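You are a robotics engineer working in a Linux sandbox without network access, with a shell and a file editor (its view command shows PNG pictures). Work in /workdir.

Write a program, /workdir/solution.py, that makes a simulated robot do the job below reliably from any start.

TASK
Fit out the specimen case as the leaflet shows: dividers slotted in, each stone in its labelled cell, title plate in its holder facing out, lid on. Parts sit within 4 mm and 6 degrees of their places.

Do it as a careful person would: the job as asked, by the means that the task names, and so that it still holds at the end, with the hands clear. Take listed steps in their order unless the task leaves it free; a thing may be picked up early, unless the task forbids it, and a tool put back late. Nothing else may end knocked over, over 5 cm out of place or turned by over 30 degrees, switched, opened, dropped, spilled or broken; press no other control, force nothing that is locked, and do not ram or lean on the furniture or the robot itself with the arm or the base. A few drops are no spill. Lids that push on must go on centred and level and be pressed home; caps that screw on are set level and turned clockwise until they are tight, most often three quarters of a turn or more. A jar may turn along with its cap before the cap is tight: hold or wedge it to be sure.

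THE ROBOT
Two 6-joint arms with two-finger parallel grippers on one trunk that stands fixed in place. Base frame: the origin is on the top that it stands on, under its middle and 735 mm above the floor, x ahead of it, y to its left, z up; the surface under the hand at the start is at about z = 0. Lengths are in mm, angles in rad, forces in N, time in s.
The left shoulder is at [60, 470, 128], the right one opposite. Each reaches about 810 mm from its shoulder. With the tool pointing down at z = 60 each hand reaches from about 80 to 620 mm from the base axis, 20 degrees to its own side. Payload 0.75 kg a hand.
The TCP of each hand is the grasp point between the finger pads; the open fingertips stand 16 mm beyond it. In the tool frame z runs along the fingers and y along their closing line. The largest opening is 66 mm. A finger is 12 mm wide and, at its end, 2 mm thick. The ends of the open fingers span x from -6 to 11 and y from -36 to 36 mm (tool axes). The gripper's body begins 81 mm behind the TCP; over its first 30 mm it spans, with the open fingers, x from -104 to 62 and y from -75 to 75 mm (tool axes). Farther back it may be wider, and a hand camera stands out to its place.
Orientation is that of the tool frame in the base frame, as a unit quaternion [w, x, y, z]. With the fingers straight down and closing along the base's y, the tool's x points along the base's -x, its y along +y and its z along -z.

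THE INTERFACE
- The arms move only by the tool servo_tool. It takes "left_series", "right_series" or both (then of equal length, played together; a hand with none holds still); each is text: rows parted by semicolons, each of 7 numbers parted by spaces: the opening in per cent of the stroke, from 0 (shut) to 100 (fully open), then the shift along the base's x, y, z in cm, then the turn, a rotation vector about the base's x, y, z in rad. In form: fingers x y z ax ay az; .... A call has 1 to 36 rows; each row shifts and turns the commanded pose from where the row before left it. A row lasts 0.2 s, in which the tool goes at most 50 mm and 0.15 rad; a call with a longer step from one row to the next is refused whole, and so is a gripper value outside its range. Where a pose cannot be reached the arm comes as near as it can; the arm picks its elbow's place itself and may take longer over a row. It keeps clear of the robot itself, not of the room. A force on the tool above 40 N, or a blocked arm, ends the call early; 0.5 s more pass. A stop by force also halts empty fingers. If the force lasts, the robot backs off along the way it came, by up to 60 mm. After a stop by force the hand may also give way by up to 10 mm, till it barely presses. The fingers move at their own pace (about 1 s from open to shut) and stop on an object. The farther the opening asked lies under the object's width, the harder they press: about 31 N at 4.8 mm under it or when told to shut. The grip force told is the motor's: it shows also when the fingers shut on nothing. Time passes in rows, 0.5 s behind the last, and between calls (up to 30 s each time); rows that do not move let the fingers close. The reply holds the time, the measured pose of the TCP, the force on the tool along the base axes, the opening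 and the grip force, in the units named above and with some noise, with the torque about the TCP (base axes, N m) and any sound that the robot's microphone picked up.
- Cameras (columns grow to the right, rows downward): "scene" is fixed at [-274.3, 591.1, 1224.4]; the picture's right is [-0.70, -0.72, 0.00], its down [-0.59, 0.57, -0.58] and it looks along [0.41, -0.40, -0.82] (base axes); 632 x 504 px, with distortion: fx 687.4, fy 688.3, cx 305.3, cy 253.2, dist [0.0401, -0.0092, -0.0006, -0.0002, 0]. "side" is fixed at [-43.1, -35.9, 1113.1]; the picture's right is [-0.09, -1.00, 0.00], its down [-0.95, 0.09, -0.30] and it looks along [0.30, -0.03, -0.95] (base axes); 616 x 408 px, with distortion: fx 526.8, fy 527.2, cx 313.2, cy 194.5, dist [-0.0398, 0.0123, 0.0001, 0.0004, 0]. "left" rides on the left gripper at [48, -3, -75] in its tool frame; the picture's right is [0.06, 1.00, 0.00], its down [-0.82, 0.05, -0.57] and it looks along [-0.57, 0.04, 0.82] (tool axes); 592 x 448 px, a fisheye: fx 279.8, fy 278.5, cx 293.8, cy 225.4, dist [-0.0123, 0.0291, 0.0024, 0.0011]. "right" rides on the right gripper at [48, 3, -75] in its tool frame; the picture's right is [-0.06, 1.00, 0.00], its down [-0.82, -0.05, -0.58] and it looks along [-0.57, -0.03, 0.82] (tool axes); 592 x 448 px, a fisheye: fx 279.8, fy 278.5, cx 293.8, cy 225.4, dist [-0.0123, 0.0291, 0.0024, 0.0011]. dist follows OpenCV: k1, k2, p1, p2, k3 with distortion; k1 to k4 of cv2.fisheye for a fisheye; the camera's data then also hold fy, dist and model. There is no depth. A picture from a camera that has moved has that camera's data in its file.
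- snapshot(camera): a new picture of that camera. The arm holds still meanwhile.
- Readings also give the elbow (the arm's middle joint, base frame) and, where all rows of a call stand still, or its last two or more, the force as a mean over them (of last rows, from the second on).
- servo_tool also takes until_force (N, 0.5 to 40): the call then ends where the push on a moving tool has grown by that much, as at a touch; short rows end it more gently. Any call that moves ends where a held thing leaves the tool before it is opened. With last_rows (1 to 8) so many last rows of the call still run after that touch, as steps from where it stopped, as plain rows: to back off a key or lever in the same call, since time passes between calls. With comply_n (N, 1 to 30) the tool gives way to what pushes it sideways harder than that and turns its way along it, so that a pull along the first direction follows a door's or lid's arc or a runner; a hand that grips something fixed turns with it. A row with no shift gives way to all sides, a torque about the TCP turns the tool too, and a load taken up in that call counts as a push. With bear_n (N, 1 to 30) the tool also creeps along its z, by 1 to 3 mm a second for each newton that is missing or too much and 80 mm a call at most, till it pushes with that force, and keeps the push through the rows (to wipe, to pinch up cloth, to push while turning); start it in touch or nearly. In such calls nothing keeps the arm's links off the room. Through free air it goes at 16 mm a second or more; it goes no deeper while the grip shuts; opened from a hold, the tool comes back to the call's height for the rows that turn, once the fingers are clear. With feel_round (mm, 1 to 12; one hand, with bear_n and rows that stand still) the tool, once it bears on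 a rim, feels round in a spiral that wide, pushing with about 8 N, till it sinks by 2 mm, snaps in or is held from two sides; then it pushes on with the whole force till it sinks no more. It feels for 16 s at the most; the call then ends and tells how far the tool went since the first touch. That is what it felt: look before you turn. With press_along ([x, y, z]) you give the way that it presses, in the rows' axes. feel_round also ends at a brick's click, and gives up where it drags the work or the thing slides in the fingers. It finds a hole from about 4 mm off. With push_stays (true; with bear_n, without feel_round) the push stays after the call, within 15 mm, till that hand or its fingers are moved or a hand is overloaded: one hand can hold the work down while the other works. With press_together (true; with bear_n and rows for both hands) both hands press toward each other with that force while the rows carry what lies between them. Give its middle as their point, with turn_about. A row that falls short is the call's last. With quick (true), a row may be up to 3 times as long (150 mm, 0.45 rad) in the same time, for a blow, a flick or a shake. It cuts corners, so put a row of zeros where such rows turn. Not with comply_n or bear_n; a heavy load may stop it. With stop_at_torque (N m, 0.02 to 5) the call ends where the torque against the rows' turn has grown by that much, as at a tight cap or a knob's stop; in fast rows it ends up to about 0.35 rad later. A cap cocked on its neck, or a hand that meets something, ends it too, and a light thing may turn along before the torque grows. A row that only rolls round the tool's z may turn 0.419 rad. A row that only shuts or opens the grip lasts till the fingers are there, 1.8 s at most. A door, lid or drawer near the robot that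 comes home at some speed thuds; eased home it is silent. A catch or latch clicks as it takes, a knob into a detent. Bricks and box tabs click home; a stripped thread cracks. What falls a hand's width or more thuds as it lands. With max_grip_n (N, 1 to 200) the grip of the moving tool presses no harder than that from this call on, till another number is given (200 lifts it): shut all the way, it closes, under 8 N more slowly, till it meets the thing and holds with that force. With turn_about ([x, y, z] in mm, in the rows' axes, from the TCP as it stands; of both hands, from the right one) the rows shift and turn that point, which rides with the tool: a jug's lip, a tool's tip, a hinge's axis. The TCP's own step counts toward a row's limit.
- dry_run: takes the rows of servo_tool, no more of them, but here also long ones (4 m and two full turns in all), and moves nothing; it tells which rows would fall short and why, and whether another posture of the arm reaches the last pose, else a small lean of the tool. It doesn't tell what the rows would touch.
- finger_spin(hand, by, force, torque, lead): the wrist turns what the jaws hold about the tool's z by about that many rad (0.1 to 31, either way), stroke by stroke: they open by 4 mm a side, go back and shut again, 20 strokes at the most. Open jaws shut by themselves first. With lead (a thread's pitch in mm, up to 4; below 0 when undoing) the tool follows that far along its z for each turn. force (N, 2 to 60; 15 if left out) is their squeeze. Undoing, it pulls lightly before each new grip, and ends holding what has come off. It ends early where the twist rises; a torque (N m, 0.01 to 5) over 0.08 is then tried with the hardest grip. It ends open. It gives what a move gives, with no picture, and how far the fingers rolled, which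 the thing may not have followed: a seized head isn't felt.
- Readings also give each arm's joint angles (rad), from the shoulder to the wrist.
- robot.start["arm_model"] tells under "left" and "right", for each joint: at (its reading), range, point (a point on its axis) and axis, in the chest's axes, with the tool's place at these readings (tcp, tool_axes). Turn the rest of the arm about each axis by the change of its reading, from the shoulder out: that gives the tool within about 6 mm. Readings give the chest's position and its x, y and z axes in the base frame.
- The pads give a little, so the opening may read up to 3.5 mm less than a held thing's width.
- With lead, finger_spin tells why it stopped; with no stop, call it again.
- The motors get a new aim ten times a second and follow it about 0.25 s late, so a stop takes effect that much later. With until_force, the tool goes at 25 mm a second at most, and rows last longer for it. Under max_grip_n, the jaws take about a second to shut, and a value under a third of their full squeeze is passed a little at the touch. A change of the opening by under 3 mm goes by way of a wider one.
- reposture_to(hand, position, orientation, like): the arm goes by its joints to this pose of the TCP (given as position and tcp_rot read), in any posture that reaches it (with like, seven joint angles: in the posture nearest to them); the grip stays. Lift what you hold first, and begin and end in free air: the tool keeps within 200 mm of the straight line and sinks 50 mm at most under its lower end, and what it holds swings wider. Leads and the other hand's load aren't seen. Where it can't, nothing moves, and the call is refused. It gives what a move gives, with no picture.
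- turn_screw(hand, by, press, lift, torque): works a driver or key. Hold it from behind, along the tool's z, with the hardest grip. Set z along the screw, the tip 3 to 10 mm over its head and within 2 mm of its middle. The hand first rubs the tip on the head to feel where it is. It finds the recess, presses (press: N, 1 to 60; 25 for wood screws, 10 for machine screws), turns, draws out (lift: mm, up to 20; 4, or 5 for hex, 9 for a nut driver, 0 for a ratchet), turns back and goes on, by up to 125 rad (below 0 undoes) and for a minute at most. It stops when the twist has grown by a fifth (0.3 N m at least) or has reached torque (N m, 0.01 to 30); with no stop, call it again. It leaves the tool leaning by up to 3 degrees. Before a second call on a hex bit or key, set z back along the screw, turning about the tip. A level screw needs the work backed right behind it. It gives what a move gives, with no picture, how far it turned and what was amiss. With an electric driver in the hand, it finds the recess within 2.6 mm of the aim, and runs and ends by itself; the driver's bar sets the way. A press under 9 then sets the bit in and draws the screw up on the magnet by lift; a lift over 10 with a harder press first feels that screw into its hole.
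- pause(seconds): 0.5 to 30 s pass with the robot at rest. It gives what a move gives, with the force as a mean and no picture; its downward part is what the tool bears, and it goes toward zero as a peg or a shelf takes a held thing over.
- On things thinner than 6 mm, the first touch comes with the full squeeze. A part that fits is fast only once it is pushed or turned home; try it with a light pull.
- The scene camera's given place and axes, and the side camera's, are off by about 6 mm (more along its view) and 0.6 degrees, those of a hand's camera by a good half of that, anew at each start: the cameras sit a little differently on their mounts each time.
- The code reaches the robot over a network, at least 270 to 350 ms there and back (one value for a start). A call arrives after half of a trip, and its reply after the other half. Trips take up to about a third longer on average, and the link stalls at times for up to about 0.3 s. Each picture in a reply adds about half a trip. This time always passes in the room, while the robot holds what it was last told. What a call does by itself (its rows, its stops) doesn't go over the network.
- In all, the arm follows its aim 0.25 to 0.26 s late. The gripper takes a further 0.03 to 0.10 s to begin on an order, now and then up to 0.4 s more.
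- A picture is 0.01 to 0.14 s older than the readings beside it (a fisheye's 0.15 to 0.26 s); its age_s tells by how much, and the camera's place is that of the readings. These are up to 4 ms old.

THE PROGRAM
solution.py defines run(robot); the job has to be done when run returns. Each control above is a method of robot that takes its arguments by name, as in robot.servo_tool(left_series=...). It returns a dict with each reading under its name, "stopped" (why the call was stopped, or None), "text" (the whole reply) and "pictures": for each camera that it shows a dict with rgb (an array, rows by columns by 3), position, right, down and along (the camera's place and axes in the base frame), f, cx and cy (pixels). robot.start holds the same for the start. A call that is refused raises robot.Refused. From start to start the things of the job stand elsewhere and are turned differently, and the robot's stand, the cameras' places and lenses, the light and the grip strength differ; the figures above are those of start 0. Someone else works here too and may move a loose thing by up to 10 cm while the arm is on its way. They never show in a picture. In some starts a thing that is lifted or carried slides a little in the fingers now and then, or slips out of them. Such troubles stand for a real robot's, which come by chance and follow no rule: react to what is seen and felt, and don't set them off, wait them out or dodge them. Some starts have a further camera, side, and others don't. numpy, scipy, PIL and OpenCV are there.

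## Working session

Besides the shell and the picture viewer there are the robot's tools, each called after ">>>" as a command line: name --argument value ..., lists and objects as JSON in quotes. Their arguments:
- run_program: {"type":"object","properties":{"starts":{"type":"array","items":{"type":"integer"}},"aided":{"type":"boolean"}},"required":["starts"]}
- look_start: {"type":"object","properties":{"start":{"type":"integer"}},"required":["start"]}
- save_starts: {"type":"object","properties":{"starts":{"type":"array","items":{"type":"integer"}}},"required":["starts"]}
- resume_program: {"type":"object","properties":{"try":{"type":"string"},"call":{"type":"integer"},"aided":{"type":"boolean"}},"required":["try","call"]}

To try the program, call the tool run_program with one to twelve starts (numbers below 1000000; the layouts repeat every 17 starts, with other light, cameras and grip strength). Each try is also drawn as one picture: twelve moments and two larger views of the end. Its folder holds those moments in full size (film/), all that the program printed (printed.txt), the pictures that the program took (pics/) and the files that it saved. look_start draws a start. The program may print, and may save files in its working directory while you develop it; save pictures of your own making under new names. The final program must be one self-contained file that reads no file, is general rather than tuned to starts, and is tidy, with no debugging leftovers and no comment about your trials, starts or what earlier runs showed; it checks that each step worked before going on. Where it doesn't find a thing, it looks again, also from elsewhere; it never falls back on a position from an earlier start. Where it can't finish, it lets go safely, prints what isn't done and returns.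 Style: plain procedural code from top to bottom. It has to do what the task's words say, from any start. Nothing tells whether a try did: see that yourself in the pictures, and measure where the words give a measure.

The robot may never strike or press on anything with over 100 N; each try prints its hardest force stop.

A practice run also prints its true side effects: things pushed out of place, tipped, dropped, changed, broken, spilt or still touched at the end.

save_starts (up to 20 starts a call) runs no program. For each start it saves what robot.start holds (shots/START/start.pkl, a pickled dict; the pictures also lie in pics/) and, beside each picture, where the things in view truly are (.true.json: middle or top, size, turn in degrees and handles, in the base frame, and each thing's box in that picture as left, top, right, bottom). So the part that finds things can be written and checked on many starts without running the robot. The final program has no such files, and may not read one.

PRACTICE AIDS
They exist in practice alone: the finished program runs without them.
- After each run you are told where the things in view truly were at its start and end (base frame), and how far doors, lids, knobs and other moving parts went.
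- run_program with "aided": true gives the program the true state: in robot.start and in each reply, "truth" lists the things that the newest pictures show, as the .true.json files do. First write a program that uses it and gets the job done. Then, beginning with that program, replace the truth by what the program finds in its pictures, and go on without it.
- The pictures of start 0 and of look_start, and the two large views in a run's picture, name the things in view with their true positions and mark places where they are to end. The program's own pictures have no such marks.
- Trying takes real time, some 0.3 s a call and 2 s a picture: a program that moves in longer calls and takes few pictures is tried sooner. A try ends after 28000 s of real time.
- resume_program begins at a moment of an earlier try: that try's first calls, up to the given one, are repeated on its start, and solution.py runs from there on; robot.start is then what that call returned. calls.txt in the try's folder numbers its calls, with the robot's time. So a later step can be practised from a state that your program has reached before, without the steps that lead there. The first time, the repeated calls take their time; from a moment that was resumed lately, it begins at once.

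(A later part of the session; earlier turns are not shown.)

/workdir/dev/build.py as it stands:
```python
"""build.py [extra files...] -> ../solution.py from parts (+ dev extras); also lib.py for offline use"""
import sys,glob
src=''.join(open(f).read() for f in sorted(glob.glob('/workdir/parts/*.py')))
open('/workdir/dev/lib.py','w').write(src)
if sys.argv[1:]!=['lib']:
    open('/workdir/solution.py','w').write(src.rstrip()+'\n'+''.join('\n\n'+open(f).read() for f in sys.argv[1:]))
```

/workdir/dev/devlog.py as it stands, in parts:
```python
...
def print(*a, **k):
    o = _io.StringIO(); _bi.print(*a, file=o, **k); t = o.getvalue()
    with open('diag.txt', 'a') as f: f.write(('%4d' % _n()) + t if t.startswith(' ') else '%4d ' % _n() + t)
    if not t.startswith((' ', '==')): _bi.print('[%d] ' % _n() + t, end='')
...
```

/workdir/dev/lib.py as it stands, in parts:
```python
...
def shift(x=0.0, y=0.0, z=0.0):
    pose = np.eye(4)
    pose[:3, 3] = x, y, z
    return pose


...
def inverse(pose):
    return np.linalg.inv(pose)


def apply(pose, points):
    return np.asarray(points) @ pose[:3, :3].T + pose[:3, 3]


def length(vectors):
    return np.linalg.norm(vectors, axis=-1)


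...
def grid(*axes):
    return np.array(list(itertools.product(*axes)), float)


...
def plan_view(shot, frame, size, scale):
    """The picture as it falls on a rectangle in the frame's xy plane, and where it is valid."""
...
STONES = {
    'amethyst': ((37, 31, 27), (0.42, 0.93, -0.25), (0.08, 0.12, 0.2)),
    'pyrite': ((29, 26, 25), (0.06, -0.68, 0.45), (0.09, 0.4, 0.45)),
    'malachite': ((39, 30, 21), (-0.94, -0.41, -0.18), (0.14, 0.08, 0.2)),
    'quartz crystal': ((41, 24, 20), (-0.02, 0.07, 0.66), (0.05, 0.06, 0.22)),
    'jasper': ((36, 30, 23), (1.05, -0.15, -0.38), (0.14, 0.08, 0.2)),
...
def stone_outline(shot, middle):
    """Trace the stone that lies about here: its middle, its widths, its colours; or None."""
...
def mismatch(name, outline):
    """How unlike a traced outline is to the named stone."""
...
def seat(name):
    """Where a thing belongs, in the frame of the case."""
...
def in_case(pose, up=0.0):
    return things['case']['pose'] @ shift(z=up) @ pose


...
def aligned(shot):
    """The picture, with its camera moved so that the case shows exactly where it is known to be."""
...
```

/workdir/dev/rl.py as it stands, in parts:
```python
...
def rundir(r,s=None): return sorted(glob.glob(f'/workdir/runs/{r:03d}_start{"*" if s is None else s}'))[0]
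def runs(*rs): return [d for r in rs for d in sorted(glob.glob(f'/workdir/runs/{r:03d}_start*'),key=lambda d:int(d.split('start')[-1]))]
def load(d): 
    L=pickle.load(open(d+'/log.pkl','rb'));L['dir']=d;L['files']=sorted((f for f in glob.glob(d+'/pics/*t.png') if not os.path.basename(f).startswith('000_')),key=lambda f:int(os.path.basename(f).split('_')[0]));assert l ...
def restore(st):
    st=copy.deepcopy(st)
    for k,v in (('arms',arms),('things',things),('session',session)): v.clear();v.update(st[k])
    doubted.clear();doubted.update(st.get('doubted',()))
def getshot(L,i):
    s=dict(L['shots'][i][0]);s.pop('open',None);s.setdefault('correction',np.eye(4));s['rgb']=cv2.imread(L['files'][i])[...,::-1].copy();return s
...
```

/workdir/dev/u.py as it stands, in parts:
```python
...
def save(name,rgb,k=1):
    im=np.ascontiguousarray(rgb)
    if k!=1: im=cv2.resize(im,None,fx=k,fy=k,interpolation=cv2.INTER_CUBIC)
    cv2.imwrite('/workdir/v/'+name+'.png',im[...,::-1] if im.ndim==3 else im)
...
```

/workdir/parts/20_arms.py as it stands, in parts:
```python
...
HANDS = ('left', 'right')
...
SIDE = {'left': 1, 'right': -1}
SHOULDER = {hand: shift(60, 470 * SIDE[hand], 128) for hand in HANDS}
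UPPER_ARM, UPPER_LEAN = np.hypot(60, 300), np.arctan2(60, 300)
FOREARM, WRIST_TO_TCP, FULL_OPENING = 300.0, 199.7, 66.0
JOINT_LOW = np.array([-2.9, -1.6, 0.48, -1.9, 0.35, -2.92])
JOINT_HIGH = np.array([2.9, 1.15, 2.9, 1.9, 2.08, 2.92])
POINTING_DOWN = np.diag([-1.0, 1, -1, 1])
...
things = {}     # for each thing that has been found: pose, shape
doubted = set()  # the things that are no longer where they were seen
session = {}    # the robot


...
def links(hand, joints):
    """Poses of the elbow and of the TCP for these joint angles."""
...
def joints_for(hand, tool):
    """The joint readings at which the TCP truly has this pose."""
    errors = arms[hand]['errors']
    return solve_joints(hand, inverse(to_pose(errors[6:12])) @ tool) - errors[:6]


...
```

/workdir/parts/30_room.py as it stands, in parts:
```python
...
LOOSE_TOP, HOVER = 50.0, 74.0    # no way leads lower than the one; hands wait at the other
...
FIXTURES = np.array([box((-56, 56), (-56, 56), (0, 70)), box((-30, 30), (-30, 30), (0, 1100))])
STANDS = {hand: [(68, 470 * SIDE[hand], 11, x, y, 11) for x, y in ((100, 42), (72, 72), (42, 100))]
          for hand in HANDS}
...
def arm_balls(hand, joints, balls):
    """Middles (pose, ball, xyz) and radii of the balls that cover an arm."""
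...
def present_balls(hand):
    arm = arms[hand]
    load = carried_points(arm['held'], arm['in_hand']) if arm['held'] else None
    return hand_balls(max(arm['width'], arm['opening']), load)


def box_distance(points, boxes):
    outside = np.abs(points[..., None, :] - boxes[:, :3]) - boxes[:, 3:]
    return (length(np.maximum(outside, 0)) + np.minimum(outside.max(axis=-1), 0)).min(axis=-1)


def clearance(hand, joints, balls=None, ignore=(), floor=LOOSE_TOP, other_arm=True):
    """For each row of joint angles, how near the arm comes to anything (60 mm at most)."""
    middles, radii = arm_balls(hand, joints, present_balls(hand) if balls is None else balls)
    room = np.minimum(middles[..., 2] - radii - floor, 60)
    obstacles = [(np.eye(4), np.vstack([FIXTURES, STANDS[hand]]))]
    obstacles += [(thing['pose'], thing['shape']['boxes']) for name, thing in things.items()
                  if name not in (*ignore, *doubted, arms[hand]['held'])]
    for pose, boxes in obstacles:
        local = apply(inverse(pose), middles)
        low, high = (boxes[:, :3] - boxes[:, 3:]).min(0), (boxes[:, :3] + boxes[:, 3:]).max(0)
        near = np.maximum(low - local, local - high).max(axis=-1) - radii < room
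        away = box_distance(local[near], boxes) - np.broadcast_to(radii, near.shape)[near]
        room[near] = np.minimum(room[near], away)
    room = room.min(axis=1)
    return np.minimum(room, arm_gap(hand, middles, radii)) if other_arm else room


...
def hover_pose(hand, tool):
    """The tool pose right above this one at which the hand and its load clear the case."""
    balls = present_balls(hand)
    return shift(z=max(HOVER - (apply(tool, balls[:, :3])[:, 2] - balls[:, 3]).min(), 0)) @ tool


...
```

View /workdir/start0/pics/000_scene.png

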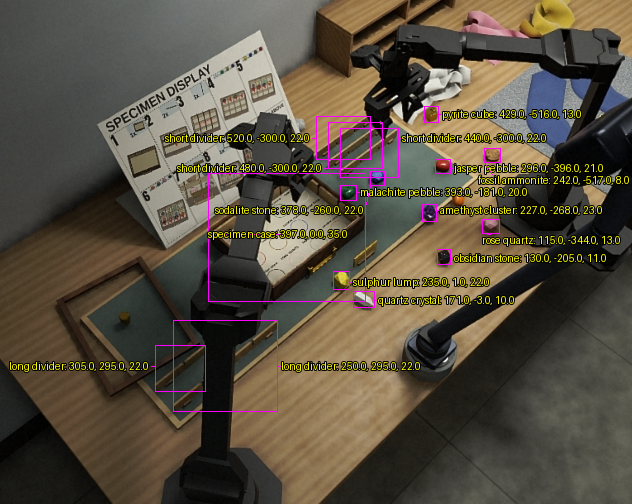

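```bash
cd /workdir/dev; cat > k2.py <<'EOF'
from rl import *
for r,s,c in ((11,3,258),(12,13,580),(12,13,672),(12,6,248),(12,6,375)):
    L=load(rundir(r,s));print(r,s)
    for k in range(c-4,c+1):
        n,a,rep=L['calls'][k-1]
        h='left' if 'left_series' in a else 'right'
        if n=='servo_tool': print('  ',k,h,len(a[h+'_series'].split(';')),rep['clock'],rep[h+'_position'],rep[h+'_gripper_width'],(rep['stopped'] or '')[:20])
        else: print('  ',k,n)
EOF
OMP_NUM_THREADS=1 python k2.py; grep -h "grip " ../runs/012_start{6,13}/diag.txt | awk '{print $1,$3,$4,$5,$6,$7,$8}' | tr '\n' ';'
```

```text
11 3
   254 snapshot
   255 right 11 640.7 [210.7, -448.5, 24.7] 49.1 
   256 right 4 642.4 [211.9, -448.2, 25.3] 49.1 
   257 right 4 644.4 [212.2, -448.2, 25.6] 25.7 
   258 right 11 647.4 [211.4, -447.6, 99.4] 0.0 stopped in row 11 (r
12 13
   576 right 4 1417.0 [579.0, -324.1, 18.5] 55.7 
   577 right 4 1418.6 [579.1, -324.3, 19.8] 55.7 
   578 right 4 1420.9 [579.7, -324.9, 20.1] 34.8 
   579 right 11 1423.9 [579.7, -325.3, 92.6] 34.8 
   580 right 23 1426.4 [542.9, -212.3, 135.3] 0.0 stopped in row 9 (ri
12 13
   668 left 9 1616.2 [468.5, 432.3, 41.4] 38.1 
   669 left 4 1617.8 [467.8, 433.1, 41.0] 38.1 
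   670 left 4 1619.4 [467.6, 433.0, 40.4] 38.1 
   671 left 4 1621.5 [467.0, 433.1, 40.8] 19.1 
   672 left 11 1624.3 [465.0, 433.7, 105.9] 0.0 stopped in row 10 (l
12 6
   244 left 7 651.0 [102.1, 54.5, 89.4] 49.9 
   245 left 11 654.0 [101.3, 53.6, 20.1] 49.9 
   246 left 4 655.6 [101.4, 53.7, 20.1] 49.9 
   247 left 4 657.7 [101.5, 53.4, 20.2] 27.5 
   248 left 11 660.9 [101.7, 51.4, 93.7] 0.0 stopped in row 11 (l
12 6
   371 left 15 967.4 [62.8, 147.1, 89.5] 51.0 
   372 snapshot
   373 left 11 971.7 [61.9, 148.4, 21.2] 51.0 
   374 left 4 973.8 [62.0, 148.2, 21.4] 29.3 
   375 left 11 976.4 [62.8, 146.4, 94.9] 0.0 stopped in row 10 (l
96 left first long divider 4.0 3.3;116 left second long divider 4.0 3.3;137 right first short divider 4.0 3.3;160 right second short divider 4.0 3.3;183 right third short divider 4.0 3.3;205 left amethyst 30.9 28.4  ;222 right pyrite 26.6 22.7  ;233 left pyrite 26.5 22.9  ;247 left malachite 30.0 27.5  ;270 left malachite 30.0 27.7  ;285 right quartz crystal 24.4 21.6 ;298 left quartz crystal 26.4 21.6 ;316 right jasper 29.5 26.4  ;333 right ammonite 39.5 36.3  ;343 left ammonite 38.5 36.1  ;358 right sodalite 29.0 27.3  ;374 left sulphur 30.5 29.3  ;395 left sulphur 28.5 25.7  ;412 left obsidian 26.1 25.3  ;428 right rose quartz 28.1 0.0 ;451 right rose quartz 28.0 0.0 ;481 right rose quartz 28.0 0.0 ;505 right rose quartz 28.4 0.0 ;530 right rose quartz 28.4 0.0 ;552 right rose quartz 28.0 0.0 ;580 right rose quartz 28.5 0.0 ;607 right rose quartz 28.4 0.0 ;614 right sea urchin 36.5 34.5 ;628 left carnelian 26.1 23.5  ;647 right title plate 3.0 2.0 ;677 left lid 18.5 19.1  ;86 left first long divider 4.0 3.5;118 left second long divider 4.0 3.5;139 right first short divider 4.0 3.3;147 left first short divider 4.0 3.3;177 right second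 short divider 4.0 3.3;215 right third short divider 4.0 3.3;236 right amethyst 29.5 28.2  ;247 left amethyst 29.9 28.2  ;263 right pyrite 27.5 22.4  ;274 left pyrite 26.1 0.0  ;288 left pyrite 26.5 22.2  ;303 right malachite 29.5 27.9  ;322 right quartz crystal 24.5 21.8 ;341 right jasper 29.0 0.0  ;363 right jasper 29.0 0.0  ;382 right jasper 28.5 0.0  ;400 right jasper 29.0 0.0  ;418 right jasper 29.0 0.0  ;434 right jasper 29.0 0.0  ;453 right jasper 28.5 0.0  ;470 right jasper 28.5 0.0  ;477 right ammonite 39.0 36.3  ;489 left ammonite 38.3 36.1  ;501 right sodalite 29.9 28.2  ;520 right sulphur 30.9 29.3  ;534 right obsidian 25.6 25.1  ;544 left obsidian 26.1 24.9  ;558 right rose quartz 27.5 27.7 ;578 right sea urchin 36.0 34.8 ;606 right sea urchin 36.0 34.5 ;623 right carnelian 27.5 35.4  ;644 left title plate 3.0 2.0 ;671 left lid 18.5 19.1  ;683 left lid 18.5 19.4  ;
```

```bash
cd /workdir; cp -r parts parts_012; python - <<'EOF'
import re
p='parts/30_room.py';s=open(p).read()
s=s.replace('''          for hand in HANDS}


def finger_points''','''          for hand in HANDS}
BASE_RADIUS, BASE_TOP = 108.0, 84.0     # the robot keeps each hand this far off its own arm's base


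def finger_points''')
s=s.replace('''def clearance(hand, joints, balls=None, ignore=(), floor=LOOSE_TOP, other_arm=True):
    """For each row of joint angles, how near the arm comes to anything (60 mm at most)."""
    middles, radii = arm_balls(hand, joints, present_balls(hand) if balls is None else balls)
    room = np.minimum(middles[..., 2] - radii - floor, 60)
    obstacles = [(np.eye(4), np.vstack([FIXTURES, STANDS[hand]]))]
''','''def base_gap(hand, joints, balls):
    """For each row of joint angles, how near the hand comes to its own arm's base."""
    tool = links(hand, np.atleast_2d(joints))[1]
    middles = balls[:, :3] @ tool[:, :3, :3].transpose(0, 2, 1) + tool[:, None, :3, 3]
    outside = np.dstack([length(middles[..., :2] - SHOULDER[hand][:2, 3]) - BASE_RADIUS,
                         middles[..., 2] - BASE_TOP])
    return (depth_outside(outside) - balls[:, 3]).min(axis=1)


def clearance(hand, joints, balls=None, ignore=(), floor=LOOSE_TOP, other_arm=True):
    """For each row of joint angles, how near the arm comes to anything (60 mm at most)."""
    balls = present_balls(hand) if balls is None else balls
    middles, radii = arm_balls(hand, joints, balls)
    room = np.minimum(middles[..., 2] - radii - floor, 60)
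    obstacles = [(np.eye(4), np.vstack([FIXTURES, STANDS[hand]])), *rests]
''')
s=s.replace('''def box_distance(points, boxes):
    outside = np.abs(points[..., None, :] - boxes[:, :3]) - boxes[:, 3:]
    return (length(np.maximum(outside, 0)) + np.minimum(outside.max(axis=-1), 0)).min(axis=-1)
''','''def depth_outside(outside):
    """The distance from a body, given how far a point lies beyond its faces along each axis."""
    return length(np.maximum(outside, 0)) + np.minimum(outside.max(axis=-1), 0)


def box_distance(points, boxes):
    return depth_outside(np.abs(points[..., None, :] - boxes[:, :3]) - boxes[:, 3:]).min(axis=-1)
''')
s=s.replace('''    room = room.min(axis=1)
    return np.minimum''','''    room = np.minimum(room.min(axis=1), base_gap(hand, joints, balls))
    return np.minimum''')
s=s.replace('''    """The tool pose right above this one at which the hand and its load clear the case."""
    balls = present_balls(hand)
    return shift(z=max(HOVER - (apply(tool, balls[:, :3])[:, 2] - balls[:, 3]).min(), 0)) @ tool
''','''    """The tool pose above this one at which the hand and its load clear the case and the base."""
    balls = present_balls(hand)
    tool = shift(z=max(HOVER - (apply(tool, balls[:, :3])[:, 2] - balls[:, 3]).min(), 0)) @ tool
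    outward = tool[:2, 3] - SHOULDER[hand][:2, 3]
    missing = max(35 - base_gap(hand, joints_for(hand, tool), balls)[0], 0)
    return shift(*outward / length(outward) * missing) @ tool
''')
open(p,'w').write(s)
p='parts/20_arms.py';s=open(p).read()
s=s.replace('''doubted = set()  # the things that are no longer where they were seen
''','''doubted = set()  # the things that are no longer where they were seen
rests = []      # pose and boxes of the blocks between which the strips stand at first
''')
open(p,'w').write(s)
EOF
cat dev/r1.py; cat dev/q1.py; grep -n "rest" dev/rl.py dev/devlog.py
```

```text
from rl import *
ims=[]
L=load(rundir(12,15));at(L,'explored');P={n:things[n]['pose'].copy() for n in STRIPS}
at(L,'lid');S=[getshot(L,i) for i in range(len(L['shots']))]
for n in ('first long divider','first short divider','title plate'):
    c=[m[1] for m in L['marks'] if m[0]==n][0]
    F=P[n].copy();F[2,3]=MAT_TOP
    later=[s for s in S if s['call']>c-14]
    for off,slant in ((.7*SHAPES[n]['boxes'][0,3]*(n!='title plate'),0),):
      G=F@shift(off)
      ok=[s for s in later if plan_view(s,G,(64,40),2)[1].all()]
      sc=lambda s:length(camera_pose(s)[:3,3]-G[:3,3])
      for s in sorted(ok,key=sc)[:3]:
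        im=np.uint8(255*(plan_view(s,G,(70,50),.14)[0]/255)**.6);e=apply(inverse(G),camera_pose(s)[:3,3])
        for x in range(-30,31,10): cv2.line(im,(int((x+35)/.14),0),(int((x+35)/.14),15),(255,0,0))
        for y in range(-20,21,10): cv2.line(im,(0,int((y+25)/.14)),(15,int((y+25)/.14)),(255,0,0))
        ims.append(cv2.putText(im,'%s %d eye %s'%(n[6:11],s['call'],e.round()),(5,340),0,.6,(255,0,255),2))
u.save('a',u.grid(ims,3))
from rl import *
import sys
L=load(rundir(int(sys.argv[1]),sys.argv[2]));a,b=map(int,sys.argv[3].split('-'))
i=[k for k,(s,_) in enumerate(L['shots']) if s['call']<=a][-1];restore(L['shots'][i][1])
for c in range(a,b+1):
    n,k,r=L['calls'][c-1]
    if n=='snapshot': print(c,'snap',k);continue
    take_readings(r);h='left' if 'left_series' in k else 'right'
    print(c,h,len(k[h+'_series'].split(';')),'T',vec(tool_pose(h)@POINTING_DOWN).round(1),'q',arms[h]['joints'],'w',r[h+'_gripper_width'],'F',r[h+'_wrist_force'],r['stopped'] or '')
dev/rl.py:9:def restore(st):
dev/rl.py:16:def at(L,name): restore([m for m in L['marks'] if m[0]==name][0][2])
```

```bash
cd /workdir/dev; python build.py lib; cat > k3.py <<'EOF'
from rl import *
import collections,io,contextlib
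tiles=[];D=collections.defaultdict(list)
for d in runs(12):
    L=load(d);ms={m[0]:m for m in L['marks']}
    for n in STONES:
        if n not in ms or 'seat' not in ms[n][2]['things'].get(n,{}): continue
        i=[k for k,(s,_) in enumerate(L['shots']) if s['call']<=ms[n][1]][-1];restore(ms[n][2]);s=getshot(L,i)
        with contextlib.redirect_stdout(io.StringIO()): s=aligned(s)
        P=in_case(seat(n));o=stone_outline(s,P[:3,3])
        im=np.uint8(255*(plan_view(s,shift(*P[:3,3]),(80,80),.6)[0]/255)**.7)
        if o:
            e=apply(inverse(P),o['middle']);D[n].append(np.r_[e[:2],o['tone'],mismatch(n,o)])
            cv2.polylines(im,[np.int32((o['hull']+(o['middle']-P[:3,3])[:2]+40)/.6)],True,(255,0,0))
        tiles.append(cv2.putText(im,'%s %s'%(d.split('start')[1],o and round(mismatch(n,o),1)),(2,14),0,.45,(255,0,255)))
for n,a in D.items(): a=np.array(a);print(n,len(a),'off',length(a[:,:2]).round(1),'tone',a[:,2:5].mean(0),STONES[n][1])
u.save('a',u.grid(tiles,12))
EOF
OMP_NUM_THREADS=1 python k3.py
```

```text
amethyst 8 off [5.6 0.  3.1 3.  5.3 2.7 1.1 2.7] tone [0.43 0.87 0.07] (0.42, 0.93, -0.25)
malachite 9 off [6.4 7.  0.7 6.9 4.9 0.8 7.  7.  2.8] tone [-0.84 -0.38  0.24] (-0.94, -0.41, -0.18)
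jasper 8 off [3.7 2.1 6.8 9.5 0.6 9.  8.5 7.4] tone [ 0.94 -0.13  0.04] (1.05, -0.15, -0.38)
ammonite 9 off [5.8 6.  5.3 1.  4.7 5.  1.5 5.7 3.5] tone [ 0.26 -0.24  0.27] (0.23, -0.25, 0.07)
sodalite 9 off [0.2 4.1 1.  4.9 4.7 5.2 5.1 7.5 3.7] tone [-0.32  0.67  0.32] (-0.36, 0.7, -0.06)
sulphur 9 off [0.8 8.3 8.4 3.9 0.7 0.8 9.1 5.  5.4] tone [ 0.05 -0.97  0.85] (0.04, -0.96, 0.38)
obsidian 8 off [ 0.1 10.1  7.6  7.6  1.3  6.7  5.2  0.4] tone [ 0.    0.04 -0.45] (-0.02, 0.11, -0.94)
rose quartz 8 off [0.1 1.5 2.  4.9 0.6 1.1 0.8 4.9] tone [0.26 0.14 0.93] (0.18, 0.14, 0.59)
sea urchin 9 off [6.9 0.2 4.9 3.9 4.5 0.4 2.4 1.4 0.7] tone [-0.04  0.04  0.78] (-0.04, 0.06, 0.47)
carnelian 9 off [5.8 2.1 1.  1.5 0.7 7.8 3.8 1.3 0.3] tone [ 0.61 -0.83  0.72] (0.51, -0.86, 0.03)
pyrite 7 off [0.3 8.5 3.6 1.1 1.8 8.2 4.9] tone [ 0.11 -0.78  0.59] (0.06, -0.68, 0.45)
quartz crystal 8 off [ 4.2  2.8 11.4  1.8  2.4  0.7  2.1  0.9] tone [-0.03  0.05  0.91] (-0.02, 0.07, 0.66)
```

View /workdir/v/a.png

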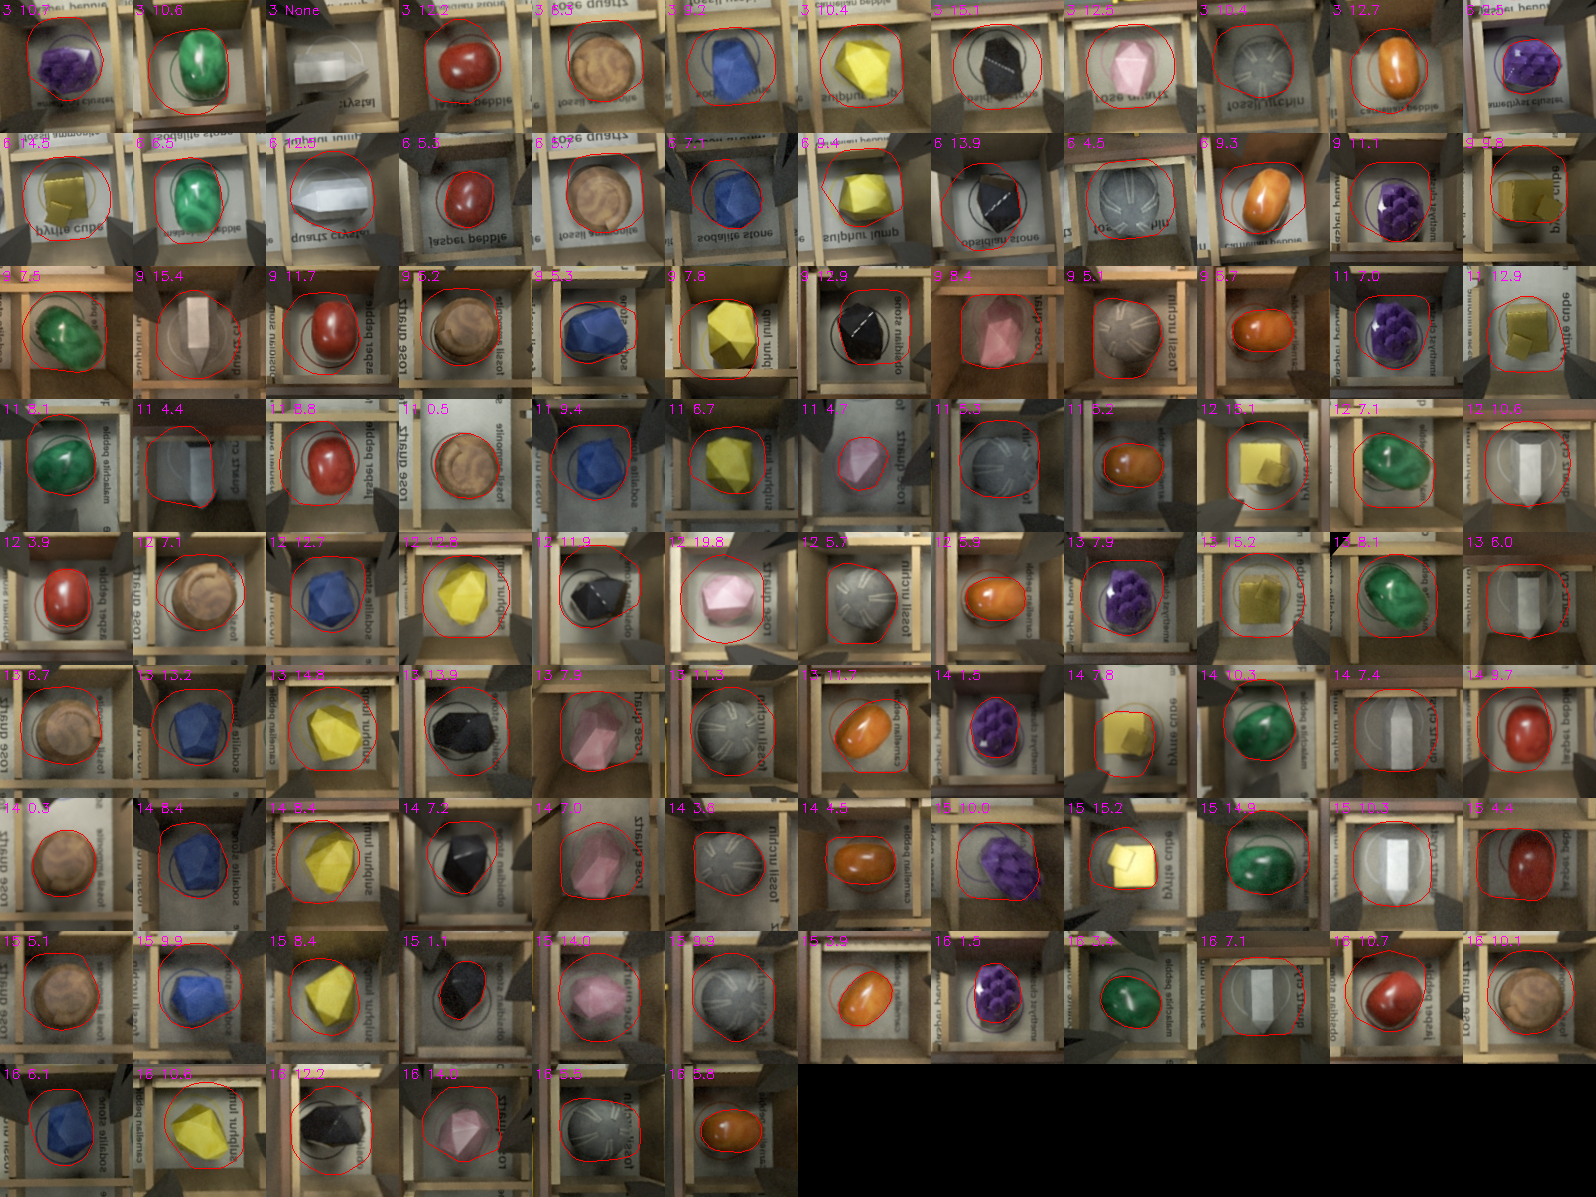

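```bash
cd /workdir; ls runs/012_start11/film; python -c "
import cv2
im=cv2.imread('runs/012_start11/film.png');print(im.shape)"; cat start0/pics/000_scene.true.json 2>/dev/null | head -c 900; ls start0/pics shots/0 shots/0/pics
```

```text
00_0s.png
01_49s.png
02_112s.png
03_165s.png
04_276s.png
05_394s.png
06_606s.png
07_835s.png
08_1035s.png
09_1209s.png
10_1493s.png
11_1691s.png
(1000, 1280, 3)
shots/0:
pics
start.pkl

shots/0/pics:
000_left.json
000_left.png
000_left.true.json
000_right.json
000_right.png
000_right.true.json
000_scene.json
000_scene.png
000_scene.true.json
000_side.json
000_side.png
000_side.true.json

start0/pics:
000_left.json
000_left.png
000_right.json
000_right.png
000_scene.json
000_scene.png
000_side.json
000_side.png
```

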